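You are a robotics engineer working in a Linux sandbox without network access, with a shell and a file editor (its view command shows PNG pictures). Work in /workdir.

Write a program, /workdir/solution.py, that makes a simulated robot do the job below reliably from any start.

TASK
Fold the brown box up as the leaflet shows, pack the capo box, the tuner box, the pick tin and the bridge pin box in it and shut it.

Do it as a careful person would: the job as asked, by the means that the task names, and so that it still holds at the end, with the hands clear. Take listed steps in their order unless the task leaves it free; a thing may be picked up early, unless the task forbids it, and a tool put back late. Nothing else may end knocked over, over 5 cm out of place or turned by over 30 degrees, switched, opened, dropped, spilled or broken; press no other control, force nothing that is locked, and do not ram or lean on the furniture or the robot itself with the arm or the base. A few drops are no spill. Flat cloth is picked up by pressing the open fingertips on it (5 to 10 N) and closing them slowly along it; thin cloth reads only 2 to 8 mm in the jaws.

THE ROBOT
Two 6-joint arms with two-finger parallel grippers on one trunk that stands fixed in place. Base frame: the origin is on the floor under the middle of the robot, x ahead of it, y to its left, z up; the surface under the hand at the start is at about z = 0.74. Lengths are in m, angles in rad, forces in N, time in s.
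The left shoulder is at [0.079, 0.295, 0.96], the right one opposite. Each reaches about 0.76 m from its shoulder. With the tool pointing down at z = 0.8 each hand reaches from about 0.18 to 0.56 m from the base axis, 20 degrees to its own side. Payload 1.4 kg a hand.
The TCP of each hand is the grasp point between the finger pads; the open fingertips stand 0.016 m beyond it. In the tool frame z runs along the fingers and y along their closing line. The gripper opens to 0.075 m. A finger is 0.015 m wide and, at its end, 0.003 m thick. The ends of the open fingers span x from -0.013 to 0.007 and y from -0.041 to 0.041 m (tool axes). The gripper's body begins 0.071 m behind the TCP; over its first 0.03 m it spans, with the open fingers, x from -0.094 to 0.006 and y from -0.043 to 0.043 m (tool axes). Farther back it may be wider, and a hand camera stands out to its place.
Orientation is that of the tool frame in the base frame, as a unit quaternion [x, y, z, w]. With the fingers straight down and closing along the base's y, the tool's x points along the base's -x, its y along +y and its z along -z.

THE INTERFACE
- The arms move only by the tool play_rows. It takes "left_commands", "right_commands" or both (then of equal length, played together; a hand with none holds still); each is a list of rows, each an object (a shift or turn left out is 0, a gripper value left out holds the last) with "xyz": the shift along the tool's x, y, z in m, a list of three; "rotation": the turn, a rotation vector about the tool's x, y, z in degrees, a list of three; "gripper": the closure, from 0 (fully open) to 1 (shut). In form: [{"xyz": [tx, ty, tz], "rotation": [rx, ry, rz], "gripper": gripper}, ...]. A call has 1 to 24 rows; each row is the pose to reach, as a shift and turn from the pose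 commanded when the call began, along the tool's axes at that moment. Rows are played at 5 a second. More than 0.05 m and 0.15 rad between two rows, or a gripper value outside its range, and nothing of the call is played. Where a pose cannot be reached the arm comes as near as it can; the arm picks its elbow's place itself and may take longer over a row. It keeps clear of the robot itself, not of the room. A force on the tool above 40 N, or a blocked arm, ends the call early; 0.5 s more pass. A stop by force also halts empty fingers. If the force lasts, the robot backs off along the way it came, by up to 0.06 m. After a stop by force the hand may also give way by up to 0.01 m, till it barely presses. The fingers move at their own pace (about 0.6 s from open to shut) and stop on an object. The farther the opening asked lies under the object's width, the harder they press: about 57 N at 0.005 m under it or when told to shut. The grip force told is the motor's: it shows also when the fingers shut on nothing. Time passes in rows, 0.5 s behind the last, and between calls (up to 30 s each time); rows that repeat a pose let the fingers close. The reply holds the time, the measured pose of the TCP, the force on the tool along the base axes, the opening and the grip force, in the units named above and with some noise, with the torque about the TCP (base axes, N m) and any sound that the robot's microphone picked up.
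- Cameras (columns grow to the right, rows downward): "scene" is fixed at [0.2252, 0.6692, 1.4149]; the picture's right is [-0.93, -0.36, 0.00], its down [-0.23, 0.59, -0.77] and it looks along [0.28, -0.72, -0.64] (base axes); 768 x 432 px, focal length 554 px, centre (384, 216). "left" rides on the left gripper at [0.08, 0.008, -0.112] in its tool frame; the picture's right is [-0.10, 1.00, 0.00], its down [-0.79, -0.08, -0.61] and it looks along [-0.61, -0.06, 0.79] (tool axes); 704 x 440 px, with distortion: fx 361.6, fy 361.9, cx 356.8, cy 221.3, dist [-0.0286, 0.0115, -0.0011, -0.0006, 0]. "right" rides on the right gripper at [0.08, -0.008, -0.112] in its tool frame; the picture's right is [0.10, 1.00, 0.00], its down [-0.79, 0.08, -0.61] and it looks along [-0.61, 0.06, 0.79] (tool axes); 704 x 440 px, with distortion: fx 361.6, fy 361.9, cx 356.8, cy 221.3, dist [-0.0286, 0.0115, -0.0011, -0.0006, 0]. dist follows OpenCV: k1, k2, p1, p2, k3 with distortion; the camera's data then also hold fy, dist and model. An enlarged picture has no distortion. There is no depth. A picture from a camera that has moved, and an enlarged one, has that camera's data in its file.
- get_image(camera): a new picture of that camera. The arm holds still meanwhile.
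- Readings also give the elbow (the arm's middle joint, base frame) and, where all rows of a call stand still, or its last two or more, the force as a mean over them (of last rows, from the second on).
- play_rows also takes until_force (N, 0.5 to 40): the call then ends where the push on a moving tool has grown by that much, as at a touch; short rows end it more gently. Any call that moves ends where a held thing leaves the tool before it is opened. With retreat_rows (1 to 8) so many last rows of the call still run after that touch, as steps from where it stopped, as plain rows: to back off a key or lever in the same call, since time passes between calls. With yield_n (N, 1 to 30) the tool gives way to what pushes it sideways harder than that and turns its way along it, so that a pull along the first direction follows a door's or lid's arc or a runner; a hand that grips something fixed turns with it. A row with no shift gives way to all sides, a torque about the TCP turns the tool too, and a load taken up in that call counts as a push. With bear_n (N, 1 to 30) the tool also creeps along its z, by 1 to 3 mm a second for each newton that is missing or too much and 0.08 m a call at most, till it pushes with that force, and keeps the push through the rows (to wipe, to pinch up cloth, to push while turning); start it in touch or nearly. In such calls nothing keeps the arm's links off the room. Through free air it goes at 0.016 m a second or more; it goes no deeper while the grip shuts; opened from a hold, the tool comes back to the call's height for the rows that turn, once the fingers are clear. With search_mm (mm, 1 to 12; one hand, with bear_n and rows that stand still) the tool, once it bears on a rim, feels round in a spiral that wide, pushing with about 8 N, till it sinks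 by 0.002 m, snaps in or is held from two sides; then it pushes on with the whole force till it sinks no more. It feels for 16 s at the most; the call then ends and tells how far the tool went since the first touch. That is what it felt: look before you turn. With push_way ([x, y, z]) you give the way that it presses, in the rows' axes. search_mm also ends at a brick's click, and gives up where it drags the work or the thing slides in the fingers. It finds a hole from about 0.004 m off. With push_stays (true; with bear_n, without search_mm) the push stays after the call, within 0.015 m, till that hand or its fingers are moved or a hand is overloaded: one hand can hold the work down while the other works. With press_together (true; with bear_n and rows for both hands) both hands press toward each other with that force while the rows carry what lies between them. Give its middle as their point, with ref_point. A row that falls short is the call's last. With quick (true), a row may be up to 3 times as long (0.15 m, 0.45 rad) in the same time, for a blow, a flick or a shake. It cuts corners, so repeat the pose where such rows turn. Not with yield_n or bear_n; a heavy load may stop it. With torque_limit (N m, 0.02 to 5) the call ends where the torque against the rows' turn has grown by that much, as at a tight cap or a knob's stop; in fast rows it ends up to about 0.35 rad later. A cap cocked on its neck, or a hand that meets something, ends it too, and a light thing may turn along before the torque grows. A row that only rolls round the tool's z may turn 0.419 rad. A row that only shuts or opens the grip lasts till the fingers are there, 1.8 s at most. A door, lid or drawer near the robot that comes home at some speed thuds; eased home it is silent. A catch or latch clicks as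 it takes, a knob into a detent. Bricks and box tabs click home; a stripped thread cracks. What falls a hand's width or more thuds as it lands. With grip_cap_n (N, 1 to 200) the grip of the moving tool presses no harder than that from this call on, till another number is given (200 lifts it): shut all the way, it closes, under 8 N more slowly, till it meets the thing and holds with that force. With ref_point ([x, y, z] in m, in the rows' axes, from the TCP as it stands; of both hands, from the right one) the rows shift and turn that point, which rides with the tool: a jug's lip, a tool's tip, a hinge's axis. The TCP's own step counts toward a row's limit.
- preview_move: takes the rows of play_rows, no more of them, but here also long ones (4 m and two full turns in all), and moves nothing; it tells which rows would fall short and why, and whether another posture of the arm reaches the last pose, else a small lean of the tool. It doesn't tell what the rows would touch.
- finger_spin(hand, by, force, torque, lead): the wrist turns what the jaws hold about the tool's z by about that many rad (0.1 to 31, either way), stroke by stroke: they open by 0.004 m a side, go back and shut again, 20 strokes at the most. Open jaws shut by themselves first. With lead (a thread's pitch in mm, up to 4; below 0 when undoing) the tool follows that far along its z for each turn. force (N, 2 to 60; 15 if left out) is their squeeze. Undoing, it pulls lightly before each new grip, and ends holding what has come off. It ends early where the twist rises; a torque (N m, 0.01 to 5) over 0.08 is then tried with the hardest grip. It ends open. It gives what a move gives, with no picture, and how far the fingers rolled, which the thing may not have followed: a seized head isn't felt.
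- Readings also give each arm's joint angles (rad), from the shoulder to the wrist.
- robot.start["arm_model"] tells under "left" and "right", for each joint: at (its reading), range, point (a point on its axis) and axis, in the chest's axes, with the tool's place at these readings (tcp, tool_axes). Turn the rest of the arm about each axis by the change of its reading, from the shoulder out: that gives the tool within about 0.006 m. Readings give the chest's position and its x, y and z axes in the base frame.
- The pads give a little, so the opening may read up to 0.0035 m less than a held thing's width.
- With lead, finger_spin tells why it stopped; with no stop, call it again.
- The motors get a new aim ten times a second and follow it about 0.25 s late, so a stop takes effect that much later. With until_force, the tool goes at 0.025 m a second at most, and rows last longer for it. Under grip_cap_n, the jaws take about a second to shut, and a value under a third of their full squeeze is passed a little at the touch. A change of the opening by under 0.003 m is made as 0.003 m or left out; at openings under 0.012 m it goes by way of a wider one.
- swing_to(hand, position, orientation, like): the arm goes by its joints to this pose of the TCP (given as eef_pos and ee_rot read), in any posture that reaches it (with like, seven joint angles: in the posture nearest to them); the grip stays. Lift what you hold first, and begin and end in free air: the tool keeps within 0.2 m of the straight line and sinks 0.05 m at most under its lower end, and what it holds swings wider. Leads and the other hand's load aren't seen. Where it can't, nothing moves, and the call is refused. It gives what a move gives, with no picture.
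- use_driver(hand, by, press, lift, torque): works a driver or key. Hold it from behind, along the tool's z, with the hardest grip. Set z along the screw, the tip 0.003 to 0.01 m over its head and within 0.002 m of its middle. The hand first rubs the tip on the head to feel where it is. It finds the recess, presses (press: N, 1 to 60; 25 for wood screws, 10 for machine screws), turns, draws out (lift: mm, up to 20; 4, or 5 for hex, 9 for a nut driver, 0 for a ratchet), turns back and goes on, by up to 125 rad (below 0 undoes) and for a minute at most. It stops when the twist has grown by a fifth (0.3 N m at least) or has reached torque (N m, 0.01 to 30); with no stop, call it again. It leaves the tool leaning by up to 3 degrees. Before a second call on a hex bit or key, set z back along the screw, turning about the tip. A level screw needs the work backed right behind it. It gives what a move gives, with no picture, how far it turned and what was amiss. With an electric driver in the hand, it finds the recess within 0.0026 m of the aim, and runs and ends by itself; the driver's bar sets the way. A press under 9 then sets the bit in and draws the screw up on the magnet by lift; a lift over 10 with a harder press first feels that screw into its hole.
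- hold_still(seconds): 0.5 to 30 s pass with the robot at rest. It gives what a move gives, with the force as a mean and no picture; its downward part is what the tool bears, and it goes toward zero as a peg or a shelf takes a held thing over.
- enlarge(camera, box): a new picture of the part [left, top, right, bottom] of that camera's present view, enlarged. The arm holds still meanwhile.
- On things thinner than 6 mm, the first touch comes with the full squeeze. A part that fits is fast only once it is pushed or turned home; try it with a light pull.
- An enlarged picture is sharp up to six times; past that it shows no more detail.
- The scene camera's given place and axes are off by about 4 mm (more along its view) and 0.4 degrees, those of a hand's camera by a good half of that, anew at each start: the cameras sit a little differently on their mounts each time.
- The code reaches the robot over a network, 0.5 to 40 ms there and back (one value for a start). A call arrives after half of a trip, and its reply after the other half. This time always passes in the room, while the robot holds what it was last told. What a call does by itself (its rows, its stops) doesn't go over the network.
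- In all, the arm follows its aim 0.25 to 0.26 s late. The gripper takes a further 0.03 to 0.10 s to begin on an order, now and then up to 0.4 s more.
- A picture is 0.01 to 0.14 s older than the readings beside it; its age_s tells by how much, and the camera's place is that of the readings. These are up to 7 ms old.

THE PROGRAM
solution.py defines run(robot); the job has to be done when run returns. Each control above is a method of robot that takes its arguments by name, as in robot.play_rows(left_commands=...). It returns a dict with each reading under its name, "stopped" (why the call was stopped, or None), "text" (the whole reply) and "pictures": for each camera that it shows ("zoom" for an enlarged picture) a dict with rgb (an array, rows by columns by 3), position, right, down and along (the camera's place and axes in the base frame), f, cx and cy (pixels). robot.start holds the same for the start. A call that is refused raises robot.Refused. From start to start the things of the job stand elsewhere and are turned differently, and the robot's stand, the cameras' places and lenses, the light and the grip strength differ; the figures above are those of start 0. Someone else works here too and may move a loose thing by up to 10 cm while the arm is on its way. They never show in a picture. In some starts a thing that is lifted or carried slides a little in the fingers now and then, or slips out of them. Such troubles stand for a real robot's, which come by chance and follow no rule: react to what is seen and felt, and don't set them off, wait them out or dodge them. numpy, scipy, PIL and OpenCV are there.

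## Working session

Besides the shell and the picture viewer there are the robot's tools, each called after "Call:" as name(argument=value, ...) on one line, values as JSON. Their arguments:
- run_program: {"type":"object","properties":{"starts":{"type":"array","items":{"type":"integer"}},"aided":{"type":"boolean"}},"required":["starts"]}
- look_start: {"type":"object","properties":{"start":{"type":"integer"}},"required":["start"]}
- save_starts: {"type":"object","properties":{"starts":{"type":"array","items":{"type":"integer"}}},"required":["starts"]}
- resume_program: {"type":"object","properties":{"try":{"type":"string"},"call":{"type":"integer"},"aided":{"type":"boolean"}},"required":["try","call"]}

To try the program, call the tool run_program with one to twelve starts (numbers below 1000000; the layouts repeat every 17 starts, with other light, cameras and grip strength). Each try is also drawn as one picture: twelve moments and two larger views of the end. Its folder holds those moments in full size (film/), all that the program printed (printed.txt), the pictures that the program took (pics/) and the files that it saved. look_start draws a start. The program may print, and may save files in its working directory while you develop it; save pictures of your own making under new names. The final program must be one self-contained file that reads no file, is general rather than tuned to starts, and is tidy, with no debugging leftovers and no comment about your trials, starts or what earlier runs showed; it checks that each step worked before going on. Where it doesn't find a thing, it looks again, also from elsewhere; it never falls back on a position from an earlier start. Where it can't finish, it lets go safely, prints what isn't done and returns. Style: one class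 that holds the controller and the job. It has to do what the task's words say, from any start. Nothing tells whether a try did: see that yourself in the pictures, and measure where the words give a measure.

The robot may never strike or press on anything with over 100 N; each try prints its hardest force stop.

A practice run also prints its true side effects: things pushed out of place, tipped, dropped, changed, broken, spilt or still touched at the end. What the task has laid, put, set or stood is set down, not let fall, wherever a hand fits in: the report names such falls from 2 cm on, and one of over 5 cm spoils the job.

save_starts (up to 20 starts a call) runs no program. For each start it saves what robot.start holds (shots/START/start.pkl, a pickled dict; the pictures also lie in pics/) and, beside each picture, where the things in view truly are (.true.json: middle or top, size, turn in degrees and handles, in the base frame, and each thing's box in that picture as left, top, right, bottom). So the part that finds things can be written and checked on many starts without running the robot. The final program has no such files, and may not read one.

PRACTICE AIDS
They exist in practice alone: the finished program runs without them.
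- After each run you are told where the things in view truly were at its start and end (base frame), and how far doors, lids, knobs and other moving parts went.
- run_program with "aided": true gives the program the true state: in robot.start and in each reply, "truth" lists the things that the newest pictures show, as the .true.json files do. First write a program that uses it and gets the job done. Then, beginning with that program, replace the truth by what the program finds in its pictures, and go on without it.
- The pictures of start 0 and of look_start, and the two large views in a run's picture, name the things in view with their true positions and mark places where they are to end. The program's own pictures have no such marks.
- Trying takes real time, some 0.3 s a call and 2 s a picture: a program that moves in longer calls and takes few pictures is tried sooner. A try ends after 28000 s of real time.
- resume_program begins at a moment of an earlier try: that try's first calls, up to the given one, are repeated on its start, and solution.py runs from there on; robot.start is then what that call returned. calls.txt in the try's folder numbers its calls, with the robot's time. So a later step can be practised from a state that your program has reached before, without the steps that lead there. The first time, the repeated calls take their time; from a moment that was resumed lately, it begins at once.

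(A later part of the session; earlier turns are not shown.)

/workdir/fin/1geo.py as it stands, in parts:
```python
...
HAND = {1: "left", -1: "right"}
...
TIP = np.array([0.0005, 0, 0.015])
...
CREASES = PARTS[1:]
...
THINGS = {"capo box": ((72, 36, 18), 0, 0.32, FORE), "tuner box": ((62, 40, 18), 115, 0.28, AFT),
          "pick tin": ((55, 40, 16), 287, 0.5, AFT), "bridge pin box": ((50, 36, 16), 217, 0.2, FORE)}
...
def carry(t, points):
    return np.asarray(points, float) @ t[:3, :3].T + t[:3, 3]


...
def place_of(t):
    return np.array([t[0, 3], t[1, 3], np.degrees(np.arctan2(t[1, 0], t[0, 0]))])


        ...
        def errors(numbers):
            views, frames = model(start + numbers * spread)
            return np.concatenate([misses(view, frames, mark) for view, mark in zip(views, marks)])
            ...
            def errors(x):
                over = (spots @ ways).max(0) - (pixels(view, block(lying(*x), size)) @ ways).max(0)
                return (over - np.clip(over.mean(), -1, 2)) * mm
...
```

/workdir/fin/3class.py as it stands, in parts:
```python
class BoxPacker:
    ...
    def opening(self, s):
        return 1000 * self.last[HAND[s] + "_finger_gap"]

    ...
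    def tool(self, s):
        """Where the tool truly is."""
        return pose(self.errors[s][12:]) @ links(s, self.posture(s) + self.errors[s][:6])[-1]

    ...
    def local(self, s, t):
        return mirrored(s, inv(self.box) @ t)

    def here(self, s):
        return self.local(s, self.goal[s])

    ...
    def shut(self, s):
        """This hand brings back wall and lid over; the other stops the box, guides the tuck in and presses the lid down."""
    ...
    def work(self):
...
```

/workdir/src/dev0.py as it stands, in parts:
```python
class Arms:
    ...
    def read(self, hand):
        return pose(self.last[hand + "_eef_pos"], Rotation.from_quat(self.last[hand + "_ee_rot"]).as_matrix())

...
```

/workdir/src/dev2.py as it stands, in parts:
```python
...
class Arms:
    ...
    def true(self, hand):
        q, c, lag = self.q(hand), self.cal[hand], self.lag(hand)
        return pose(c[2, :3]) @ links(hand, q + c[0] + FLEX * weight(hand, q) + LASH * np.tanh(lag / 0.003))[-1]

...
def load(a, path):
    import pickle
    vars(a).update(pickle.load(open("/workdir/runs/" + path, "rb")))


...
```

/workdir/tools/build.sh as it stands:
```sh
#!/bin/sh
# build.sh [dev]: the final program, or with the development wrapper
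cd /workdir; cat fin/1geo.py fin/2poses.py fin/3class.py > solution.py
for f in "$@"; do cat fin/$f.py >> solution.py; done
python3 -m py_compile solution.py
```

```bash
cd /workdir; sed -n 360,720p fin/3class.py
```

```text
        self.move(-s, [to(t @ inner_grip(0, top, inner), (0, 0, -2, 0, 0.3)) for t, top, inner in lower],
                  [to(t @ side_grip(), SLACK) for t, _, _ in lower], step=12)
        self.move(-s, [to(inner_grip(0, 12, inner), (0, 0, -8, 0, 0.2)) for inner in (80, 92, 108)], [to(push=(0, 0, -12))], rest=1)
        self.move(-s, [to(inner_grip(0, 6, 72), (0, 0, -2, 0, 0.05))]
                  + [to(inner_grip(front, 3, 60), 4 * inward("front", {"front": front})) for front in (5, 15, 30, 45, 60)], rest=1)
        end = inner_grip(30, 2, 58)
        self.move(-s, [to(end, SLACK), to(gap=40), to(), drawn_back(end, 50)])
        self.move(s, [to(push=SLACK), to(gap=40), to(), drawn_back(side_grip(), 65)], [moved(self.here(-s), v=30, z=30)], step=20)
        self.expect(back=15, front=20, inner=59)

    def roll_front(self, s):
        """Raises the front wall and rolls the inner wall down over the ears."""
        start = max(27, self.fold("front") + 5)
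        below = raising(start, 0, 8)[0]
        self.take_side(-s, to(moved(below, u=-10, z=80), gap=0))
        self.grip(s)
        self.move(s, [moved(below, u=-10, z=12), below], step=20)
        steps = [(front, 1 + front / 17) for front in np.linspace(start + 2, 88, 5)]
        self.move(s, [raising(front, force) for front, force in steps], [to(push=(-force / 2, -1, -12)) for _, force in steps], rest=1)
        self.move(s, [raising(75, 1), raising(50), raising(40), rolling(45, 1, 57, 25, 12, clear=12)], [to(push=(0, -1, -12))], step=20)
        for step in ((52, 1, 60, 25, 12, (1, 0, 0)), (70, 2, 72, 25, 12, (2, 0, -1)), (86, 4, 88, 22, 6, (1.5, 0, -3)),
                     (89, 8, 108, 20, 1, (1, 0, -4)), (90, 12, 125, 18, 0, (2, 0, -4)), (90, 25, 135, 12, -1, (3, 0, -4, 0, 0.05)),
                     (90, 60, 118, 4, -2, (3, 0, -3, 0, 0.08))):
            self.move(s, [rolling(*step)], rest=1)
        self.grip(s, "front wall", 10)
        self.move(-s, [to(push=SLACK), to(gap=40), to(), drawn_back(side_grip(), 65)], [to(push=(0, 0, -5))], step=20)
        self.press_tabs(s)

    def latch(self, s):
        """Takes the rolled front wall between the jaws again, to press its tabs home."""
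        self.travel(s, jaws((-25, 80), 0, 65), to(at((-62, 50, 90), lean(22, 3)), gap=0))
        self.move(s, [jaws((-25, 18), 0, 65), jaws((-52, 16), -3, 24)], rest=1)
        self.press_tabs(s)

    def press_tabs(self, s):
        """The other hand presses on the wall's top, while this one brings the inner wall's foot over the slots."""
        def on_top(z, force=0):
            return to(at((-62, 50, z), lean(22, 3)), (0.1 * force, -0.15 * force, -force), 0)
        self.move(-s, [on_top(80), on_top(60)], [jaws((-59.5, 15), -3, 12.5)], step=25, swing=0.14)
        self.settle(-s)
        self.move(-s, [on_top(52, 4), on_top(49, 26)], rest=1)
        for _ in range(3):
            self.grip(s, force=10)
            self.move(-s, [to()], rest=2)
            if self.clicks:
                break
            self.move(s, [to(gap=13)], rest=3)
        self.move(s, [jaws((-45, 18), 0, 30), jaws((-25, 22), 0, 60)], [on_top(49, 8)], rest=1)
        self.move(s, [jaws((-25, 80), 0, 60)], [on_top(50), on_top(90)], step=20)
        self.expect(front=89, top=82 if self.clicks else 60, inner=97)

    def take_front(self, s, other=None):
        """Holds the box down by its front wall, while the other hand goes to a way point."""
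        self.travel(s, to(moved(front_grip(), z=60), gap=40), other)
        self.move(s, [front_grip()], step=20)
        self.grip(s, "front wall", 9.6, force=12)
        self.move(s, [to(push=(0, 0, -8))])

    def leave_front(self, s, others=()):
        self.move(s, [to(push=SLACK), to(gap=40), to(), to(), moved(front_grip(), z=60)], others, step=20)

    def station(self):
        """A free place nearby that suits the steps to come, with the front crease still on the table."""
        now, (low, high) = place_of(self.box), np.array(STATIONS[self.clicks > 0])
        points = np.vstack([carry(frame, points + 0.008 * ways)[::3] for frame, (points, ways) in zip(panel_frames(np.eye(4), self.folds), RIMS)])
        beside = [(u, v, 0.005) for u in (-0.02, 0, 0.02) for v in (-0.165, -0.15, 0.15, 0.165) if not self.clicks]
        points = np.vstack([points[(points[:, 2] < 0.022) & (points[:, 0] > -0.075)], *beside])

        def merit(place):
            overhang = self.table_edge + (0.08 if self.clicks else 0.13) - place[0]
            return -((np.maximum(low - place, 0) * (2000, 300, 3) + np.maximum(place - high, 0) * (700, 300, 3)).sum()
                     + abs(place - now) @ (30, 30, 0.2) + 5000 * max(0, overhang)
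                     + 3 * cluttered(self.views, carry(lying(*place), points)).sum())
        best = searched(merit, now, (0.015, 0.015, 4), [[]] * 3)
        return lying(*best) if merit(best) > merit(now) + 12 else self.box

    def shift_tray(self, s):
        self.take_front(s)
        self.box = self.station()
        self.move(s, [to(push=(0, 0, -1)), front_grip()], rest=1)
        self.leave_front(s)

    def raise_lid(self, s):
        """Raises the back wall by the lid's wing, then creases the lid."""
        def clamp(back, lid, push, off=0):
            return to(lid_grip("lid", {"back": back, "lid": lid}, (188, 66), off=off), push)
        back, lid = self.fold("back"), max(0, self.fold("lid"))
        outside = moved(under_lid(back, lid)[0], v=40)
        self.take_front(-s, to(moved(outside, z=60), gap=32))
        self.move(s, [outside], step=25)
        self.move(s, [under_lid(back, lid)], step=12, rest=1)
        self.move(s, [under_lid(angle, lid, 1.5) for angle in np.linspace(back + 7, 88 - lid, 6)], swing=0.14, rest=1)
        self.move(s, [clamp(86 - lid, lid, None, 13), clamp(88 - lid, lid, (-1.5, 0, 0))])
        self.grip(s, "lid", 2.8)
        self.move(s, [clamp(89, 6, (-2.5, 0, 0))], rest=1)
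        self.move(s, [clamp(*folds, (-1, 0, -1, 0, -0.1)) for folds in ((80, 25), (65, 50), (52, 72), (45, 88))], rest=1)
        self.move(s, [clamp(45, 45, SLACK), to(gap=40), to(), moved(clamp(45, 45, SLACK)[0], v=80)])
        self.leave_front(-s)
        self.expect(back=45, lid=42)

    def fold_wing(self, s):
        """The other hand clamps the lid; this one turns the wing in by its faces, then sweeps and pinches it flat."""
        def wing(angle, v=104, off=0):
            return lid_grip("wing", self.lid_folds(wing=angle), (188, v), off=off)

        def fork(v, depth, gap, force=0):
            return to(wing(0, v, depth - gap / 2), (0, -force, 0), gap)
        spots, side = (((188, 140), (188, 66)), 42) if self.fold("wing", -s) < 30 else (((252, 88), (221, 57)), 38)
        ready, clamp = (lid_grip("lid", self.lid_folds(), spot, side) for spot in spots)
        start = self.fold("wing", s)
        self.travel(s, to(wing(min(start, 50), 145), gap=40), to(ready, gap=30))
        self.move(-s, [clamp], step=20)
        self.settle(-s)
        self.grip(-s, "lid", 2.8)
        if start < 45:
            self.move(s, [wing(start)], step=25)
            self.grip(s, "wing", 2.8)
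            self.move(s, [wing(angle) for angle in np.linspace(start, 118, 6)[1:]], swing=0.14, rest=1)
            self.move(s, [wing(95), wing(68), to(gap=24), wing(68, 138)], step=20, swing=0.14)
        self.move(s, [wing(35, 145), fork(128, 20, 32), to(), fork(108, 20, 32)], step=20, swing=0.14)
        self.settle(s)
        for *where, force in ((87, 20, 32, 4), (74, 20, 29, 8), (60, 20, 23, 9), (52, 18, 20, 6), (52, 13.1, 14.5, 1)):
            self.move(s, [fork(*where, force)], [to(push=(0, -force, 0))], step=12, rest=1)
        self.move(s, [to(wing(0, 56, 21), SLACK, 60), to(), wing(0, 125, 21)], [to(push=SLACK)], rest=1)
        self.move(-s, [to(gap=30), to(), ready])
        self.expect(s, wing=92)

    def fold_tuck(self, s):
        """Turns the tuck in by its faces, with the lid leaned back and under a light pull."""
        def tuck(back, lid, angle):
            return lid_grip("tuck", {"back": back, "lid": lid, "tuck": angle}, (256, 48), 62)
        back, lid, start = self.fold("back"), self.fold("lid"), self.fold("tuck")
        self.take_front(-s, to(drawn_back(tuck(back, lid, start), 45), gap=40))
        self.move(s, [tuck(back, lid, start)], step=25)
        self.grip(s, "tuck", 2.8)
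        steps = ((0, 0, 20, 0), (1, 10, 50, 1.5), (2, 18, 80, 2.5), (2, 24, 112, 3))
        self.move(s, [to(tuck(back - b, lid - l, angle), (0.3 * pull, 0, pull, 0, -0.2)) for b, l, angle, pull in steps if angle > start],
                  swing=0.14, rest=1)
        end = tuck(back, lid - 2, 60)
        self.move(s, [to(tuck(back - 1, lid - 12, 85), (0, 0, 1.5)), to(end, SLACK), to(gap=24), drawn_back(end, 45)], step=20, swing=0.14)
        self.leave_front(-s, [moved(self.here(s), v=30)])
        self.expect(tuck=50)

    def shut(self, s):
        """This hand brings back wall and lid over; the other stops the box, guides the tuck in and presses the lid down."""
        def behind(back, lid, clear=0):
            return against("lid", {"back": back, "lid": lid}, (178, -12), lean(57, 0, 15), OPEN, -1, clear)
        stop, first = against("front", {"front": 90}, (-104, 0), lean(22, 35, 90)), behind(self.fold("back"), self.fold("lid"), 8)
        self.travel(s, to(moved(first, u=-5, v=140, z=10), gap=OPEN), to(moved(stop, u=-20, z=60), gap=0))
        self.move(s, [first], [moved(stop, u=-8), stop], step=20)
        self.settle(-s)
        self.move(s, [behind(48, 45), behind(55, 50), behind(63, 55)], rest=1)
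        for back, lid, force in ((75, 48, 2), (90, 44, 5), (90, 62, 5)):
            self.move(s, [to(straddling(back, lid), (-force, 0, -1))], [to(push=(force, 0, 0))], rest=1)
        self.move(s, [to(push=(0, 0, -1))], [to(push=SLACK), moved(stop, u=-12, z=20), moved(on_tuck(62, 55, 10), u=-20, z=10), on_tuck(62, 55, 10)])
        self.settle(-s)
        for lid, tuck, held in ((62, 70, 62), (62, 90, 62), (62, 102, 62), (71, 100, 68), (79, 96, 76)):
            push = 0.11 * (tuck - 55) * inward("tuck", {"back": 90, "lid": lid, "tuck": tuck})
            self.move(-s, [to(on_tuck(lid, tuck), push)], [to(straddling(90, held), (-push[0], 0, -1))], rest=1)
        self.move(-s, [to(push=SLACK), moved(self.here(-s), u=-20, z=40)], [to(push=(0, 0, -2))])
        self.move(-s, [on_lid(74, 8), to(on_lid(82), (0, 0, -3)), to(on_lid(89), (0, 0, -3))], [to(push=SLACK), moved(self.here(s), z=20)], rest=2)
        self.move(-s, [to(push=SLACK), on_lid(90, 50)], [moved(self.here(s), v=30, z=50)])
        self.expect(back=89, lid=91, tuck=88)

    # -------------------------------------------------------------------------------------- packing
    def survey(self, s, x, y):
        """A picture of the table round a spot, from the hand's own side."""
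        bearing, reach = np.degrees(np.arctan2(s * y - 0.3, x - 0.06)), np.hypot(x - 0.06, s * y - 0.3)
        axes = rot("z", bearing) @ lean(-12, np.interp(reach, (0.25, 0.4, 0.65), (-10, 8, 35)), 90)
        self.travel(s, to(self.local(s, lying(0, 0, 0) @ mirrored(s, viewing((1000 * x, 1000 * s * y, 0), axes, 380))), gap=OPEN))
        return self.view(s)

    def find(self, name):
        """Searches for a thing, first where it was last seen; gives the hand that is over it, and its picture."""
        def hints():
            if name in self.things:
                yield self.things[name][0][:2, 3]
            for view in (*self.views, None):
                misfit, place, _ = find_thing(view or self.view(0), name)
                if misfit < 6:
                    yield place[:2, 3]
            yield from ((x, s * y) for x, y in ((0.4, 0.2), (0.4, 0.33), (0.58, 0.22), (0.25, 0.08)) for s in HAND)
        for spot in hints():
            for _ in range(2):
                s = 1 if carry(inv(self.box), (*spot, TABLE))[1] > 0 else -1
                view = self.survey(s, *spot)
                misfit, place, size = find_thing(view, name)
                if misfit < 1.8 and np.linalg.norm(place[:2, 3] - spot) < 0.06:
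                    self.things[name] = place, size
                    return s, view
                self.travel(s, self.lookout(s))
                if misfit > 12:
                    break
                spot = place[:2, 3]
        raise RuntimeError(f"the {name} is not to be found")

    def slots(self, s, name):
        """Places in the box for a thing, and what speaks against each."""
        size, own = self.things[name][1], THINGS[name][3]
        for row, side, flip in [(row, side, flip) for row in ROWS for side in (s, -s) for flip in (90, -90)]:
            slot = self.box @ pose(np.array([row, side * (68 - size[0] / 2), 2 * HALF]) / 1000, rot("z", flip))
            room = hull(block(slot, np.add(size, (0, 8, 0)))[:, :2] * 1000)
            under = [other[1][2] for key, other in self.things.items()
                     if key != name and cv2.intersectConvexConvex(room, hull(block(*other)[:, :2] * 1000))[0] > 20]
            yield moved(slot, z=max(under, default=0)), 0.05 * (row != own) + 0.1 * (side != s) + 0.25 * bool(under)

    def in_the_way(self, t, gap):
        """How many points of a hand would be in the box's walls or lid."""
        points, count = carry(t, hand_points(gap)), 0
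        for frame, corners in zip(panel_frames(self.box, self.folds)[1:], OUTLINES[1:]):
            local = carry(inv(frame), points) * 1000
            count += (inside(corners, local) & (abs(local[:, 2] - HALF) < 4)).sum()
        return count

    def plan(self, s, name, views):
        """The best way to take a thing and set it in: its merit, the tool's pose on the thing, the width held, the thing's place to be."""
        (place, size), plans, slots = self.things[name], [], list(self.slots(s, name))

        def ease(t, heights):
            angles, margins = zip(*(joints_for(s, moved(t, z=z)) for z in heights))
            return min(*margins, *(1.9 - abs(q[5]) for q in angles), 0.3)
        for quarter, tilt in [(quarter, tilt) for quarter in range(4) for tilt in range(0, 36, 5) if size[1 - quarter % 2] < 64]:
            width = size[1 - quarter % 2]
            hold = at((0, 0, size[2] / 2 + tilt / 18), rot("z", 90 * quarter) @ lean(0, tilt), (0.0005, 0, 0.009))
            reach = min(ease(place @ hold, (0, 40)), ease(drawn_back(place @ hold, 70), (0,)))
            if reach > 0:
                points = carry(place @ hold, hand_points(width + 14))
                points = points[(points[:, 2] < TABLE + 0.075) & (abs(carry(inv(place), points)[:, :2]) > np.add(size[:2], 8) / 2000).any(1)]
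                cost = 0.003 * cluttered(views, points).sum() + 0.03 * self.in_the_way(place @ hold, OPEN) + 0.08 * (quarter % 2) + tilt / 1000
                plans += [(min(reach, ease(slot @ hold, (0, 60))) - cost - against_it - 0.03 * self.in_the_way(slot @ hold, width + 5), hold, width, slot)
                          for slot, against_it in slots if ease(slot @ hold, (0, 60)) > 0]
        return max(plans, key=lambda plan: plan[0], default=(-9, None, None, None))

    def draw_near(self, s, name):
        """Slides a thing under a fingertip toward the room beside the box."""
        place, size = self.things[name]
        middle = 1000 * self.local(s, place)[:3, 3] + (0, 0, size[2])
        way = np.array([20, 170, size[2]]) - middle
        shoulder = 1000 * self.local(s, pose((0.06, 0.3 * s, 0)))[:2, 3] - middle[:2]
        axes = rot("z", np.degrees(np.arctan2(*-shoulder[::-1]))) @ lean(0, np.interp(np.linalg.norm(shoulder), (400, 680), (5, 48)), 90)
        self.travel(s, to(at(middle + (0, 0, 60), axes), gap=0))
        self.move(s, [at(middle + (0, 0, 10), axes), to(at(middle, axes), (0, 0, -5))], rest=1)
        end = middle + way * min(1, 90 / np.linalg.norm(way))
        self.move(s, [at(end, axes), to(), to(push=SLACK), at(end + (0, 0, 70), axes)], step=10)
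        self.things[name] = pose(self.placed(s, pose(end / 1000))[:3, 3] * (1, 1, 0) + (0, 0, TABLE), place[:3, :3]), size

    def pack(self, name):
        """Takes a thing, carries it low to the box, sets it down on the floor and looks that it lies there."""
        s, view = self.find(name)
        merit, hold, width, slot = self.plan(s, name, [view, *self.views])
        if merit < -0.15:
            return self.draw_near(s, name)
        before = self.things[name][0]
        self.travel(s, drawn_back(self.local(s, before @ hold), 70))
        misfit, place, size = find_thing(self.view(s), name)
        if misfit < 2.5:
            place = place @ pose(r=rot("z", 180 * (place[:3, 0] @ before[:3, 0] < 0)))
            self.things[name] = place, size
        if misfit >= 2.5 or max(abs(place_of(inv(before) @ place)) / (0.012, 0.012, 12)) > 1:
            raise RuntimeError(f"the {name} is not where it was")
        take, put = self.local(s, place @ hold), self.local(s, slot @ hold)
        self.move(s, [to(drawn_back(take, 28), gap=width + 14)], step=20)
        self.settle(s)
        self.move(s, [take], step=10, rest=1)
        self.grip(s, name, width, force=25)
        self.carrying = True
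        beside = pose((put[0, 3], max(0.15, min(take[1, 3], 0.18)), put[2, 3] + 0.03), put[:3, :3])
        self.move(s, [moved(take, z=30)])
        self.holds(s, name, width)
        spin = (joints_for(s, self.placed(s, put))[0] - joints_for(s, self.placed(s, take))[0]) @ (-1, 0, 0, 0, 0, 1)
        angle = rotvec(put[:3, :3] @ take[:3, :3].T)[2]
        angle += 2 * np.pi * np.round((spin - angle) / (2 * np.pi))
        self.move(s, [pose(blend(moved(take, z=30), beside, share)[:3, 3], turn((0, 0, share * angle)) @ take[:3, :3])
                      for share in np.linspace(0.2, 1, 5)], step=25, swing=0.12)
        self.move(s, [moved(beside, z=28), moved(put, z=58)], step=20)
        self.settle(s)
        self.holds(s, name, width)
        self.move(s, [moved(put, z=10), to(put, (0, 0, -1.5))], step=10, rest=1)
        self.carrying = False
        self.move(s, [to(push=SLACK), to(gap=width + 6), to(), to(), drawn_back(put, 25), moved(drawn_back(put, 25), z=70)], step=12)
        self.things[name] = slot, size
        self.inspect(s)

    def inspect(self, s):
        """Looks into the box; what is not seen there is not packed."""
        self.travel(s, to(at((0, 30, 135), lean(0, 8, 90)), gap=OPEN))
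        view = self.view(s)
        for name in [name for name in self.things if self.packed(name)]:
            misfit, place, size = find_thing(view, name)
            self.things[name] = place, size
            if misfit > 8:
                del self.things[name]

    def packed(self, name):
        if name not in self.things:
            return False
        corners = 1000 * carry(inv(self.box), block(*self.things[name]))
        return bool(np.all((corners[:, :2] > (-55, -80)) & (corners[:, :2] < (64, 80))))

    # -------------------------------------------------------------------------------------- the job
    def steps(self):
        """The job's steps in their order: name, whether it is seen to be done, the way to do it, and with which hand."""
        fold, s = self.fold, 1 if self.box[1, 3] > 0 else -1
        flat = max(fold("side", 1), fold("side", -1)) < 9
        first = s if flat else max(HAND, key=lambda hand: fold("side", hand))
        rolled, shut = fold("front") > 75 and fold("top") + fold("inner") > 115, fold("back") > 80 and fold("back") + fold("lid") > 172
        yield "placing the blank", not flat or self.placed_well("placing the blank"), self.slide_blank, ()
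        for hand in (first, -first):
            yield f"the {HAND[hand]} side", fold("side", hand) > 68, self.fold_side, (hand,)
        for hand in (-first, first):
            yield f"the {HAND[hand]} ears", rolled or min(fold("fear", hand), fold("bear", hand), fold("side", hand) - 12) > 68, self.fold_ears, (hand,)
        yield "creasing the ends", rolled or (fold("inner") > 40 and fold("front") > 10), self.crease_ends, (s,)
        yield "the front wall", rolled, self.roll_front, (-s,)
        yield "the tabs", self.clicks > 0, self.latch, (-s,)
        yield "placing the tray", not self.clicks or shut or self.placed_well("placing the tray"), self.shift_tray, (s,)
        yield "the lid", fold("back") > 30 and fold("lid") > 28, self.raise_lid, (-s,)
        for hand in HAND:
            yield f"the {HAND[hand]} wing", fold("wing", hand) > 84, self.fold_wing, (hand,)
        yield "the tuck", fold("tuck") > 38, self.fold_tuck, (-s,)
        for name in THINGS:
            yield f"packing the {name}", self.packed(name), self.pack, (name,)
        yield "shutting the lid", shut, self.shut, (-s,)

    def placed_well(self, name):
        return self.tries.get(name, 0) > 2 or self.station() is self.box

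    def attempt(self, name, step, *arguments):
        """Runs a step; on trouble both hands let go."""
        try:
            step(*arguments)
            return True
        except RuntimeError as trouble:
            print(f"Trouble with {name}: {trouble}")
            self.let_go()
            return False

    def work(self):
        while True:
            self.look()
            todo = [(name, step, arguments) for name, done, step, arguments in self.steps() if not done]
            if not todo:
                return
            name, step, arguments = todo[0]
            self.tries[name] = self.tries.get(name, 0) + 1
            if self.tries[name] > 5:
                raise RuntimeError(f"{name} failed again and again")
            self.attempt(name, step, *arguments)

    def run(self):
        try:
            if not any(self.attempt("the calibration", self.calibrate) for _ in range(3)):
                raise RuntimeError("the arms could not be calibrated")
            self.work()
            print("The box is folded, packed and shut.")
        except RuntimeError as trouble:
            print(f"Gave up: {trouble}. Not done:", ", ".join(name for name, done, _, _ in self.steps() if not done))


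def run(robot):
    BoxPacker(robot).run()
```

```bash
cd /workdir; ls src runs | head -120; sed -n 1,140p src/dev2.py; cat tools/end.py; cat shots/0/*/*scene*.true.json 2>/dev/null | head -c 3000; ls shots/0 shots/0/*
```

```text
runs:
002_start1
003_start0
004_start0
005_start0
006_start0
007_start0
008_start0
009_start0
010_start0
011_start0
012_start0
013_start0
014_start0
015_start0
016_start0
017_start0
018_start0
019_start0
020_start0
021_start0
022_start0
022_start11
022_start3
023_start0
024_start0
025_start0
026_start0
027_start0
028_start0
029_start0
030_start0
031_start0
032_start0
033_start0
034_start0
035_start0
036_start0
037_start0
038_start0
039_start0
040_start0
041_start0
042_start0
043_start0
044_start0
045_start0
046_start0
047_start0
048_start0
049_start0
050_start0
051_start0
052_start0
053_start0
054_start0
055_start0
056_start0
057_start0
058_start0
059_start0
060_start0
061_start0
062_start0
063_start0

src:
base.py
dev0.py
dev1.py
dev2.py
exp1.py
exp10.py
exp11.py
exp12.py
exp13.py
exp14.py
exp15.py
exp16.py
exp17.py
exp18.py
exp19.py
exp2.py
exp20.py
exp21.py
exp22.py
exp23.py
exp24.py
exp25.py
exp26.py
exp27.py
exp28.py
exp29.py
exp3.py
exp30.py
exp31.py
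exp32.py
exp33.py
exp4.py
exp5.py
exp6.py
exp7.py
exp8.py
exp9.py
model.py
ops.py

STICK = np.radians([[0.26, 0.33, 0.75, 0.57, 0.55, 0.62], [0, 0.09, 0, 0.3, 0.9, 0]])
SAG = np.radians([[0.05, 0.15, -0.08, -0.1, 0.05, 0.05], [0, -0.03, 0, 0, -0.4, 0]])
LASH = np.radians([-0.17, -0.06, -0.02, -0.05, -0.04, -0.03])
FLEX = np.radians([0, 0.1, 0.05, 0.5, 0.4, 0])
GAIN = np.array([80, 80, 80, 10, 10, 10.0])
TIP = np.array([0.0005, 0, 0.015])
CAL0 = {'left': [[0.01275, -0.02509, 0.00631, 0.02494, 0.02654, -0.01897], [-5e-05, -0.00113, 0.00199, 0.00314, -0.00107, -0.00063], [0.00971, -0.0019, -0.00374, 0.0, -0.0, -0.0]], 'right': [[0.00687, -0.02951, 0.00623, -0.00826, 0.03288, -0.04183], [0.00081, -0.00036, -0.00152, 0.00329, -0.00371, -0.00402], [0.00022, 0.00516, -0.00303, -0.0, -0.0, 0.0]]}


def axes(hand, q):
    """Points on the six joint axes and their directions."""
    s = SIDE[hand]
    upper, fore, wrist, palm, tool = links(hand, q)
    points = np.array([(0.06, 0.3 * s, 0.96), upper[:3, 3], fore[:3, 3], wrist[:3, 3], palm[:3, 3], palm[:3, 3]])
    return points, np.array([(0, 0, -s), upper[:3, 1], upper[:3, 1], upper[:3, 1], s * palm[:3, 0], s * palm[:3, 2]])


def jacobian(hand, q, point):
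    points, dirs = axes(hand, q)
    return np.cross(dirs, point - points).T


def weight(hand, q):
    """Torque of the arm's own weight about each joint."""
    torque = np.zeros(6)
    parts = ((1.47, (0, 0, 0.13)), (0.98, (0.12, 0, 0.05)), (0.47, (0.03, 0, -0.05)), (0.4, (0, 0, 0)), (0.7, (-0.04, 0, -0.09)))
    points, dirs = axes(hand, q)
    for i, (frame, (mass, middle)) in enumerate(zip(links(hand, q), parts)):
        torque[:i + 2] -= 9.81 * mass * np.cross(dirs, carry(frame, middle) - points)[:i + 2, 2]
    return torque


def within(hand, q):
    """The tool pose at these joint angles, cut to what the arm can take."""
    return links(hand, np.clip(q, LIMITS[:, 0] + (0.01, 0.01, 0.55, 0.01, 0.05, 0.01), LIMITS[:, 1] - 0.01))[-1]


def off_plate(t, gap):
    """How far the hand stays from the zone round the robot's base plate."""
    body = [(x, y, z) for x in (-0.094, 0.006) for y in (-0.043, 0.043) for z in (-0.071, -0.1)] + [(x, y, -0.12 + z) for x in (0.066, 0.11) for y in (-0.02, 0.02) for z in (-0.02, 0.02)]
    p = carry(t, np.vstack([finger_points(gap)[::3], body]))
    return np.maximum(p[:, 0] - 0.166, p[:, 2] - 0.875).min()


class Arms:
    def __init__(self, robot):
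        self.robot = robot
        self.last = robot.start
        self.cal = {h: np.array(CAL0[h]) for h in SIDE}
        self.cmd = {h: links(h, self.q(h))[-1] for h in SIDE}
        self.goal = {h: self.true(h) for h in SIDE}
        self.push = {h: np.zeros(3) for h in SIDE}
        self.gap = {h: self.last[h + "_finger_gap"] for h in SIDE}
        self.log = []

    def q(self, hand):
        return np.delete(np.array(self.last[hand + "_joint angles"]), 2)

    def lag(self, hand):
        return joints_for(hand, self.cmd[hand])[0] - self.q(hand)

    def true(self, hand):
        q, c, lag = self.q(hand), self.cal[hand], self.lag(hand)
        return pose(c[2, :3]) @ links(hand, q + c[0] + FLEX * weight(hand, q) + LASH * np.tanh(lag / 0.003))[-1]

    def motor(self, hand, t):
        c = self.cal[hand]
        q, margin = joints_for(hand, pose(-c[2, :3]) @ t)
        return q - c[0] - FLEX * weight(hand, q), margin

    def swing(self, hand, t):
        q, m = self.motor(hand, t)
        if m < 0: print("swing out of reach", hand, q.round(2), m)
        c = links(hand, q)[-1]
        self.last = self.robot.swing_to(hand=hand, position=c[:3, 3].tolist(), orientation=Rotation.from_matrix(c[:3, :3]).as_quat().tolist(), like=np.insert(q, 2, 0).tolist())
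        self.cmd[hand], self.goal[hand], self.push[hand] = c, t.copy(), np.zeros(3)

    def play(self, rows, gaps=None, **options):
        gaps, k = gaps or {}, 0
        while k < len(next(iter(rows.values()))):
            steps = [inv(r[k - 1] if k else self.cmd[h]) @ r[k] for h, r in rows.items()]
            if max(max(np.linalg.norm(d[:3, 3]) / 0.048, np.linalg.norm(rotvec(d[:3, :3])) / 0.147) for d in steps) < 1:
                k += 1
                continue
            for h, r in rows.items():
                r.insert(k, blend(r[k - 1] if k else self.cmd[h], r[k], 0.5))
            for g in gaps.values():
                g.insert(k, g[max(k - 1, 0)])
        i = 0
        while i < len(next(iter(rows.values()))):
            call = {}
            for h in rows:
                ds = [inv(self.cmd[h]) @ t for t in rows[h][i:i + 24]]
                call[h + "_commands"] = [{"xyz": d[:3, 3].tolist(), "rotation": np.degrees(rotvec(d[:3, :3])).tolist()} for d in ds]
                if gaps and h in gaps:
                    for row, g in zip(call[h + "_commands"], gaps[h][i:i + 24]):
                        row["gripper"] = float(np.clip(1 - g / 0.075, 0, 1))
                self.cmd[h] = rows[h][i:i + 24][-1]
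            self.last = self.robot.play_rows(**call, **options)
            if "short by" in self.last["text"]: raise SystemExit(print("  SHORT", [l for l in self.last["text"].split("\n") if "short" in l]))
            for l in self.last["text"].split("\n"):
                if any(w in l for w in ("click", "sound", "thud", "heard")): print("  >>", l)
            if self.last["stopped"]:
                print("  stopped:", self.last["stopped"][:70])
                for h in SIDE:
                    self.cmd[h] = links(h, self.q(h))[-1]
                if "left the tool" in self.last["stopped"]:
                    i += int(self.last["stopped"].split()[3]) - 1
                    return self.play({h: r[i:] for h, r in rows.items()}, {h: g[i:] for h, g in gaps.items()}, **options)
                if not options: raise SystemExit
                for h in rows:
                    self.goal[h] = self.true(h)
                return False
            i += 24
        return True

    def move(self, step=0.015, turn=0.09, rest=0, **paths):
        """Each path is a list of way points: a pose, or a dict with pose, push (N) and gap (m)."""
        states = {}
        for h, path in paths.items():
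            states[h] = [dict(pose=self.goal[h], push=np.resize(np.r_[self.push[h], 0, 0, 0], 6), gap=self.gap[h])]
            for w in path if isinstance(path, list) else [path]:
                states[h].append({**states[h][-1], **(w if isinstance(w, dict) else {"pose": w})})
                states[h][-1]["push"] = np.r_[states[h][-1]["push"], 0, 0, 0][:6]
        legs = max(len(p) for p in states.values())
        states = {h: p + [p[-1]] * (legs - len(p)) for h, p in states.items()}
        fine = {h: [] for h in states}
        for i in range(legs - 1):
            n = 1
            for p in states.values():
                d = inv(p[i]["pose"]) @ p[i + 1]["pose"]
                n = max(n, np.linalg.norm(d[:3, 3]) / step, np.linalg.norm(rotvec(d[:3, :3])) / turn, np.linalg.norm(np.subtract(p[i]["push"], p[i + 1]["push"])) / 2, abs(p[i]["gap"] - p[i + 1]["gap"]) / 0.025)
            n = int(np.ceil(n - 1e-6))
            for h, p in states.items():
                for s in np.arange(1, n + 1) / n:
                    fine[h].append((blend(p[i]["pose"], p[i + 1]["pose"], s), (1 - s) * np.array(p[i]["push"]) + s * np.array(p[i + 1]["push"]), (1 - s) * p[i]["gap"] + s * p[i + 1]["gap"]))
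        rows, gaps = {}, {}
        for h, way in fine.items():
            rows[h], before, lead, worst = [], self.q(h), np.zeros(6), 1
# end.py run : the two large end views
import sys,glob
from PIL import Image
im=Image.open(glob.glob('/workdir/runs/%s*/film.png'%sys.argv[1])[0]); w,h=im.size
im.crop((0,600,w,h)).save('/workdir/tmp/m.png')
{"time_s": 0.0, "things": [{"name": "brown box", "centre": [0.412, 0.05, 0.741], "size": [0.173, 0.138, 0.003], "yaw": -84.0, "tilt": 0, "foot_top_z": [0.74, 0.743], "box": [366, 243, 468, 333]}, {"name": "capo box", "centre": [0.492, 0.26, 0.749], "size": [0.072, 0.036, 0.018], "yaw": -39.0, "tilt": 0, "foot_top_z": [0.74, 0.758], "box": [299, 340, 343, 394]}, {"name": "brown box inside", "top": [0.414, 0.05, 0.743], "size": [0.146, 0.101], "yaw": -84.0}, {"name": "tuner box", "centre": [0.325, -0.184, 0.749], "size": [0.062, 0.04, 0.018], "yaw": -121.0, "tilt": 0, "foot_top_z": [0.74, 0.758], "box": [483, 197, 515, 226]}, {"name": "pick tin", "centre": [0.646, 0.278, 0.748], "size": [0.055, 0.04, 0.016], "yaw": -124.0, "tilt": 0, "foot_top_z": [0.74, 0.756], "box": [199, 325, 245, 363]}, {"name": "bridge pin box", "centre": [0.654, -0.116, 0.748], "size": [0.05, 0.036, 0.016], "yaw": 15.0, "tilt": 0, "foot_top_z": [0.74, 0.756], "box": [318, 185, 346, 203]}, {"name": "brown box left front ear", "centre": [0.306, 0.148, 0.741], "handles": [[0.285, 0.136, 0.741]], "moves": "turns", "axis": [-0.11, 0.99, 0.0], "pivot": [0.335, 0.152, 0.741], "now": -0.0, "shut_open": [90.0, 0.0], "box": [445, 334, 488, 361]}, {"name": "brown box left side", "centre": [0.4, 0.159, 0.741], "moves": "turns", "axis": [0.99, 0.11, 0.0], "pivot": [0.403, 0.136, 0.741], "now": 0.0, "shut_open": [90.0, 0.0], "box": [359, 315, 450, 356]}, {"name": "brown box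 left back ear", "centre": [0.491, 0.169, 0.741], "handles": [[0.511, 0.162, 0.741]], "moves": "turns", "axis": [0.11, -0.99, 0.0], "pivot": [0.465, 0.167, 0.741], "now": 0.0, "shut_open": [90.0, 0.0], "box": [329, 310, 367, 336]}, {"name": "brown box front wall", "centre": [0.321, 0.04, 0.741], "moves": "turns", "axis": [-0.11, 0.99, 0.0], "pivot": [0.344, 0.042, 0.741], "now": -0.0, "shut_open": [90.0, 0.0], "box": [452, 257, 495, 340]}, {"name": "patch lead", "centre": [0.353, -0.4, 0.743], "corners": [[0.283, -0.383, 0.742], [0.283, -0.417, 0.742], [0.439, -0.421, 0.747], [0.439, -0.379, 0.747]], "top_z": 0.747, "box": [470, 140, 546, 166]}, {"name": "power lead", "centre": [0.353, -0.488, 0.743], "corners": [[0.283, -0.471, 0.742], [0.283, -0.505, 0.742], [0.439, -0.509, 0.746], [0.439, -0.467, 0.746]], "top_z": 0.746, "box": [480, 122, 552, 146]}, {"name": "brown box wall top", "centre": [0.295, 0.037, 0.741], "moves": "turns", "axis": [-0.11, 0.99, 0.0], "pivot": [0.299, 0.037, 0.741], "now": -0.0, "shut_open": [90.0, 0.0], "box": [482, 263, 498, 339]}, {"name": "brown box inner wall", "centre": [0.27, 0.034, 0.741], "handles": [[0.256, 0.033, 0.741]], "moves": "turns", "axis": [-0.11, 0.99, 0.0], "pivot": [0.292, 0.037, 0.741], "now": 0.0, "shut_open": [90.0, 0.0], "box": [486, 263, 524, 343]}, {"name": "power lead", "centre": [0.353, -0.312, 0.743], "corners": [[0.283, -0.295, 0.742], [0.283, -0.329, 0.742], [0.439, -0.333, 0.746], [0.439, -0.291, 0.746]], "top_z": 0.746, "box": [460, 160, 540, 188]}, {"name": shots/0/start.pkl

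shots/0:
pics
start.pkl

shots/0/pics:
000_left.json
000_left.png
000_left.true.json
000_right.json
000_right.png
000_right.true.json
000_scene.json
000_scene.png
000_scene.true.json
```

```bash
cd /workdir; sed -n 140,260p src/dev2.py; grep -n "truth" src/*.py | head -20; tail -5 runs/063_start0/calls.txt; ls runs/063_start0
```

```text
            rows[h], before, lead, worst = [], self.q(h), np.zeros(6), 1
            for t, push, gap in way:
                q, margin = self.motor(h, t)
                worst = min(worst, margin)
                d = q - before
                lead = np.where(abs(d) > 0.0015, np.sign(d), 0.5 * lead)
                before = np.where(abs(d) > 0.0015, q, before)
                bend = (jacobian(h, q, carry(t, TIP)).T @ push[:3] + axes(h, q)[1] @ push[3:]) / GAIN
                load = weight(h, q)
                stick, held = STICK[0] + STICK[1] * abs(load), q + bend + SAG[0] + SAG[1] * load
                rows[h].append(within(h, held + lead * (0.9 * stick - LASH)))
            if worst < 0: print("  !! out of reach", h, round(worst, 3))
            rows[h] += [within(h, held + 0.6 * lead * stick)] * rest
            if any(abs(w[2] - self.gap[h]) > 1e-6 for w in way):
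                gaps[h] = [w[2] for w in way] + [way[-1][2]] * rest
            self.goal[h], self.push[h], self.gap[h] = way[-1]
        n = len(next(iter(rows.values())))
        c = [apart(*[shell(h, joints_for(h, fine[h][min(k, len(fine[h]) - 1)][0] if h in rows else self.goal[h])[0], gaps[h][k] if h in gaps else self.gap[h]) for h in SIDE]) for k in range(n)]
        self.log.append((min(c), min(joints_for(h, w[0])[1] for h in fine for w in fine[h]), min(off_plate(t, max(w[2] for w in fine[h])) for h in rows for t in rows[h])))
        if min(c) < 0.004: print("  !! arms close %.0f at row %d of %d" % (min(c) * 1000, np.argmin(c) + 1, n))
        return self.play(rows, gaps)

    def settle(self, *hands, tol=0.001):
        for i in range(5):
            rows = {}
            for h in hands:
                if np.linalg.norm(carry(self.true(h), TIP) - carry(self.goal[h], TIP)) > tol:
                    q, now = self.motor(h, self.goal[h])[0], self.motor(h, self.true(h))[0]
                    d, load, lag = q - now, weight(h, q), self.lag(h)
                    edge = np.maximum(np.sign(d) * (SAG[0] + SAG[1] * load) + 0.85 * (STICK[0] + STICK[1] * abs(load)), np.sign(d) * lag)
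                    rows[h] = [within(h, self.q(h) + np.where(abs(d) > 0.001, d + np.sign(d) * edge, lag))]
            if not rows: break
            self.play(rows)
        return i

    def tell(self, hand, label=""):
        t = inv(self.B) @ self.true(hand)
        e = carry(t, TIP) - carry(inv(self.B) @ self.goal[hand], TIP)
        print("%s %s tip %s err %s lag %s F %s" % (label, hand[0], (carry(t, TIP) * 1000).round(1), (e * 1000).round(1), np.degrees(self.lag(hand)).round(1), self.last[hand + "_force"]))

    def state(self, label=""):
        out = []
        for t in self.last.get("truth", []):
            if t["name"] == "brown box":
                out.append("box %s %s tilt %s" % (t["centre"], t["yaw"], t["tilt"]))
            elif "now" in t:
                if abs(t["now"]) > 1: out.append("%s=%d" % ("".join(w[0] for w in t["name"].split()[2:]), round(t["now"])))
        print(label, "t=%.0f" % self.last["time"], " ".join(out[:1] + sorted(out[1:])))

    def at(self, p, r, tip=TIP):
        """Tool pose with the fingertip at p (mm) and the axes r, in the box frame."""
        return self.B @ pose(np.array(p) / 1000 - r @ tip, r)

    def sync(self):
        """Box frame from the truth (aided runs)."""
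        T = {t["name"]: t for t in self.last["truth"]}
        b = T["brown box"]
        self.B = pose((*b["centre"][:2], 0.74), rot("z", b["yaw"] + 90))

    def P(self, s, t):
        """A pose of the box frame, mirrored for s = -1, in the base frame."""
        return self.B @ (t if s > 0 else MIRROR @ t @ MIRROR)

    def F(self, s, f):
        return (np.reshape(np.array(f) * (1, s, 1, s, 1, s)[:len(f)], (-1, 3)) @ self.B[:3, :3].T).ravel()

    def zoom(self, p=(0, 0, 20), w=300):
        c = self.robot.start["pictures"]["scene"] if "scene" in self.robot.start["pictures"] else SCENE0
        d = carry(self.B, np.array(p) / 1000) - c["position"]; z = d @ c["along"]
        x, y = c["cx"] + c["f"] * (d @ c["right"]) / z, c["cy"] + c["f"] * (d @ c["down"]) / z
        x, y = np.clip(x, w / 2, 768 - w / 2), np.clip(y, w * .28, 432 - w * .28)
        self.last = {**self.last, **self.robot.enlarge(camera="scene", box=[int(x - w / 2), int(y - w * .28), int(x + w / 2), int(y + w * .28)])}

SCENE0 = {"position": np.array([0.2252, 0.6692, 1.4149]), "right": np.array([-0.9328, -0.3603, 0.0]), "down": np.array([-0.2297, 0.5947, -0.7705]), "along": np.array([0.2776, -0.7187, -0.6375]), "f": 553.6, "cx": 384.0, "cy": 216.0}


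def save(a, name):
    if "dry" in a.last: return
    import pickle
    pickle.dump({k: v for k, v in vars(a).items() if k not in ("robot", "last")}, open("state_%s.pkl" % name, "wb"))
    print("saved", name, "at t=%.1f" % a.last["time"])


def load(a, path):
    import pickle
    vars(a).update(pickle.load(open("/workdir/runs/" + path, "rb")))


def angle(a, name):
    return ([t["now"] for t in a.last["truth"] if t["name"].endswith(name)] + [np.nan])[0]



def at(p, r, tip=TIP):
    return pose(np.array(p) / 1000 - r @ np.array(tip), r)


def lean(side=0, front=0, spin=0):
    """Tool axes for the left hand: its body leans to its own side and to the front of the box; spin 90 turns the camera to its own side."""
    return rot("y", -front) @ rot("x", -side) @ rot("z", -spin) @ DOWN


HAND = {1: "left", -1: "right"}
src/dev1.py:147:        for t in self.last.get("truth", []):
src/dev1.py:180:    return ([t["now"] for t in a.last["truth"] if t["name"].endswith(name)] + [np.nan])[0]
src/dev2.py:182:        for t in self.last.get("truth", []):
src/dev2.py:194:        """Box frame from the truth (aided runs)."""
src/dev2.py:195:        T = {t["name"]: t for t in self.last["truth"]}
src/dev2.py:229:    return ([t["now"] for t in a.last["truth"] if t["name"].endswith(name)] + [np.nan])[0]
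src/exp2.py:6:    b = robot.start["truth"][0]
src/exp4.py:37:            print("   ", (carry(inv(a.B) @ a.true("left"), tip) * 1000).round(1), [t["now"] for t in a.last["truth"] if t["name"].endswith("left side")], end="")
src/exp4.py:40:        if [t["now"] for t in a.last["truth"] if t["name"].endswith("left side")][0] > 5: break
src/exp5.py:10:    side = lambda: [t["now"] for t in a.last["truth"] if t["name"].endswith("left side")][0]
src/exp6.py:6:    side = lambda: [t["now"] for t in a.last["truth"] if t["name"].endswith("left side")][0]
191 376.5 s play_rows
192 377.8 s play_rows
193 380.6 s play_rows
194 386.1 s hold_still
195 386.1 s enlarge
calls.txt
film
film.png
pics
printed.txt
solution.py
state_a.pkl
```

```bash
cd /workdir; python3 - <<'E'
import json,glob
n=set()
for f in glob.glob('shots/*/pics/*.true.json'):
    for t in json.load(open(f))['things']: n.add(t['name'])
print(sorted(n))
E
cat > fin/9dev.py <<'E'


# ================================================================================ development wrapper
import glob, pickle, time as _time, traceback
exec(open("/workdir/fin/opts.py").read())
NAMES = {"left side": ("side", 1), "right side": ("side", -1), "left front ear": ("fear", 1), "right front ear": ("fear", -1),
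         "left back ear": ("bear", 1), "right back ear": ("bear", -1), "front wall": ("front", 0), "wall top": ("top", 0),
         "inner wall": ("inner", 0), "back wall": ("back", 0), "lid": ("lid", 0), "left lid wing": ("wing", 1), "right lid wing": ("wing", -1),
         "lid flap": ("tuck", 0)}


def short(c):
    return {1: "L", -1: "R", 0: ""}[c[1]] + c[0]


class Dev(BoxPacker):
    calls, trace, truths = 0, False, {}

    def call(self, control, **arguments):
        self.calls += 1
        reply = super().call(control, **arguments)
        for line in reply["text"].split("\n"):
            if "heard" in line or "short by" in line: print("   >> call %d t=%.1f" % (self.calls, reply["time"]), line[:150])
        if reply["stopped"]: print("   >> call %d t=%.1f stopped:" % (self.calls, reply["time"]), reply["stopped"][:110])
        return reply

    def truth(self):
        out = {}
        for t in self.last.get("truth") or []:
            n = t["name"]
            if n == "brown box": out["box"] = np.array([*t["centre"], (t["yaw"] + 90 + 90) % 180 - 90, t["tilt"]])
            elif n.startswith("brown box") and "now" in t: out[NAMES.get(n[10:], (n[10:], 0))] = t["now"]
            elif n in THINGS: out[n] = np.array([*t["centre"], t["yaw"], t["tilt"]])
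        return out

    def state(self, label=""):
        T = self.truth()
        b = T.get("box")
        print(label, "c%d t=%.0f" % (self.calls, self.last["time"]), "" if b is None else "box %.0f %.0f z%.0f yaw %.0f tilt %.0f" % (*(1000 * b[:3]), *b[3:]),
              " ".join("%s=%.0f" % (short(c), T[c]) for c in T if isinstance(c, tuple) and abs(T[c]) > 1.5 and (not WATCH or c[0] in WATCH)))

    def tell(self, s):
        t = self.local(s, self.tool(s))
        return "%s tip %s err %s gap %.1f" % (HAND[s][0], (carry(t, TIP) * 1000).round(0), ((carry(t, TIP) - carry(self.here(s), TIP)) * 1000).round(0), self.opening(s))

    def move(self, s, mine, others=(), **options):
        super().move(s, mine, others, **options)
        if self.trace:
            line = traceback.extract_stack()[-2]
            self.state("  %s:%d" % (line.name, line.lineno))
            print("        ", self.tell(1), "|", self.tell(-1))
            if SNAP and line.name != "travel": self.zoom()

    def zoom(self, w=300):
        c = self.scene
        d = carry(self.box, (0.02, 0, 0.03)) - c["position"]; z = d @ c["along"]
        x, y = c["cx"] + c["f"] * (d @ c["right"]) / z, c["cy"] + c["f"] * (d @ c["down"]) / z
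        x, y = np.clip(x, w / 2, 768 - w / 2), np.clip(y, w * .28, 432 - w * .28)
        self.calls += 1
        self.robot.enlarge(camera="scene", box=[int(x - w / 2), int(y - w * .28), int(x + w / 2), int(y + w * .28)])

    def calibrate(self):
        t0 = _time.process_time()
        super().calibrate()
        print("calibrated t=%.0f cpu %.1f" % (self.last["time"], _time.process_time() - t0), "box", (place_of(self.box) * (1000, 1000, 1)).round(1))
        for s in HAND:
            e = self.errors[s]
            print("  ", HAND[s], np.degrees(e[:6]).round(1), (1000 * e[6:9]).round(1), np.degrees(e[9:12]).round(2), (1000 * e[12:]).round(1))

    def look(self):
        keep = {k: v for k, v in vars(self).items() if k not in ("robot", "views", "last", "trace")}
        keep["last"] = {k: v for k, v in self.last.items() if k != "pictures"}
        pickle.dump(keep, open("state_%d_%.2f.pkl" % (self.calls, self.last["time"]), "wb"))
        resume, t0 = self.calls, _time.process_time()
        super().look()
        T = self.truth()
        text = " ".join("%s=%.0f%s" % (short(c), self.folds[c], "(%.0f)" % T[c] if c in T and abs(T[c] - self.folds[c]) > 3 else "")
                        for c in CREASES if abs(self.folds[c]) > 3 or abs(T.get(c, 0)) > 3)
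        p = place_of(self.box) * (1000, 1000, 1)
        off = "" if "box" not in T else " off %.0f %.0f %.0f" % tuple(p - T["box"][[0, 1, 3]] * (1000, 1000, 1))
        print("look[%d] t=%.0f cpu %.1f box %.0f %.0f %.1f%s %s" % (resume, self.last["time"], _time.process_time() - t0, *p, off, text))

    def attempt(self, name, step, *arguments):
        if STOP and name.startswith(STOP) and self.tries.get(name, 1) >= STOP_AT: raise SystemExit("stop before " + name)
        print("== %s %s" % (name, arguments))
        self.trace = any(name.startswith(t) for t in TRACE)
        result = super().attempt(name, step, *arguments)
        self.trace = False
        return result

    def run(self):
        if self.robot.start["time"] < 0.5:
            self.scene = {k: v for k, v in self.robot.start["pictures"]["scene"].items() if k != "rgb"}
            return super().run()
        try:
            self.work()
            print("The box is folded, packed and shut.")
        except RuntimeError as trouble:
            print("Gave up:", trouble)


def run(robot):
    np.set_printoptions(suppress=True, linewidth=200)
    if robot.start["time"] < 0.5:
        packer = Dev(robot)
    else:
        for f in sorted(glob.glob("/workdir/runs/*/state_*_%.2f.pkl" % robot.start["time"]), reverse=True):
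            keep = pickle.load(open(f, "rb"))
            if np.allclose(keep["last"]["left_joint angles"], robot.start["left_joint angles"], atol=0.004): break
        else:
            return print("no state for", robot.start["time"])
        packer = Dev.__new__(Dev)
        vars(packer).update(keep, robot=robot, views=[])
        packer.last = {**keep["last"], **robot.start}
        exec(PATCH)
    try:
        packer.run()
    except SystemExit as e:
        print(e)
    packer.state("end")
E
cat > fin/opts.py <<'E'
STOP, STOP_AT, TRACE, SNAP, WATCH, PATCH = ("the lid", "the left ears", "the right ears"), 1, (), False, (), ""
E
sh tools/build.sh 9dev
```

```text
['bridge pin box', 'brown box', 'brown box back wall', 'brown box front wall', 'brown box inner wall', 'brown box inside', 'brown box left back ear', 'brown box left front ear', 'brown box left lid wing', 'brown box left side', 'brown box right back ear', 'brown box right front ear', 'brown box right lid wing', 'brown box right side', 'brown box wall top', 'capo box', 'care case', 'fret brush', 'orange duster', 'patch lead', 'patch plug', 'pick tin', 'power lead', 'power plug', 'string cleaner bottle', 'tuner box', 'wax pot']
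```

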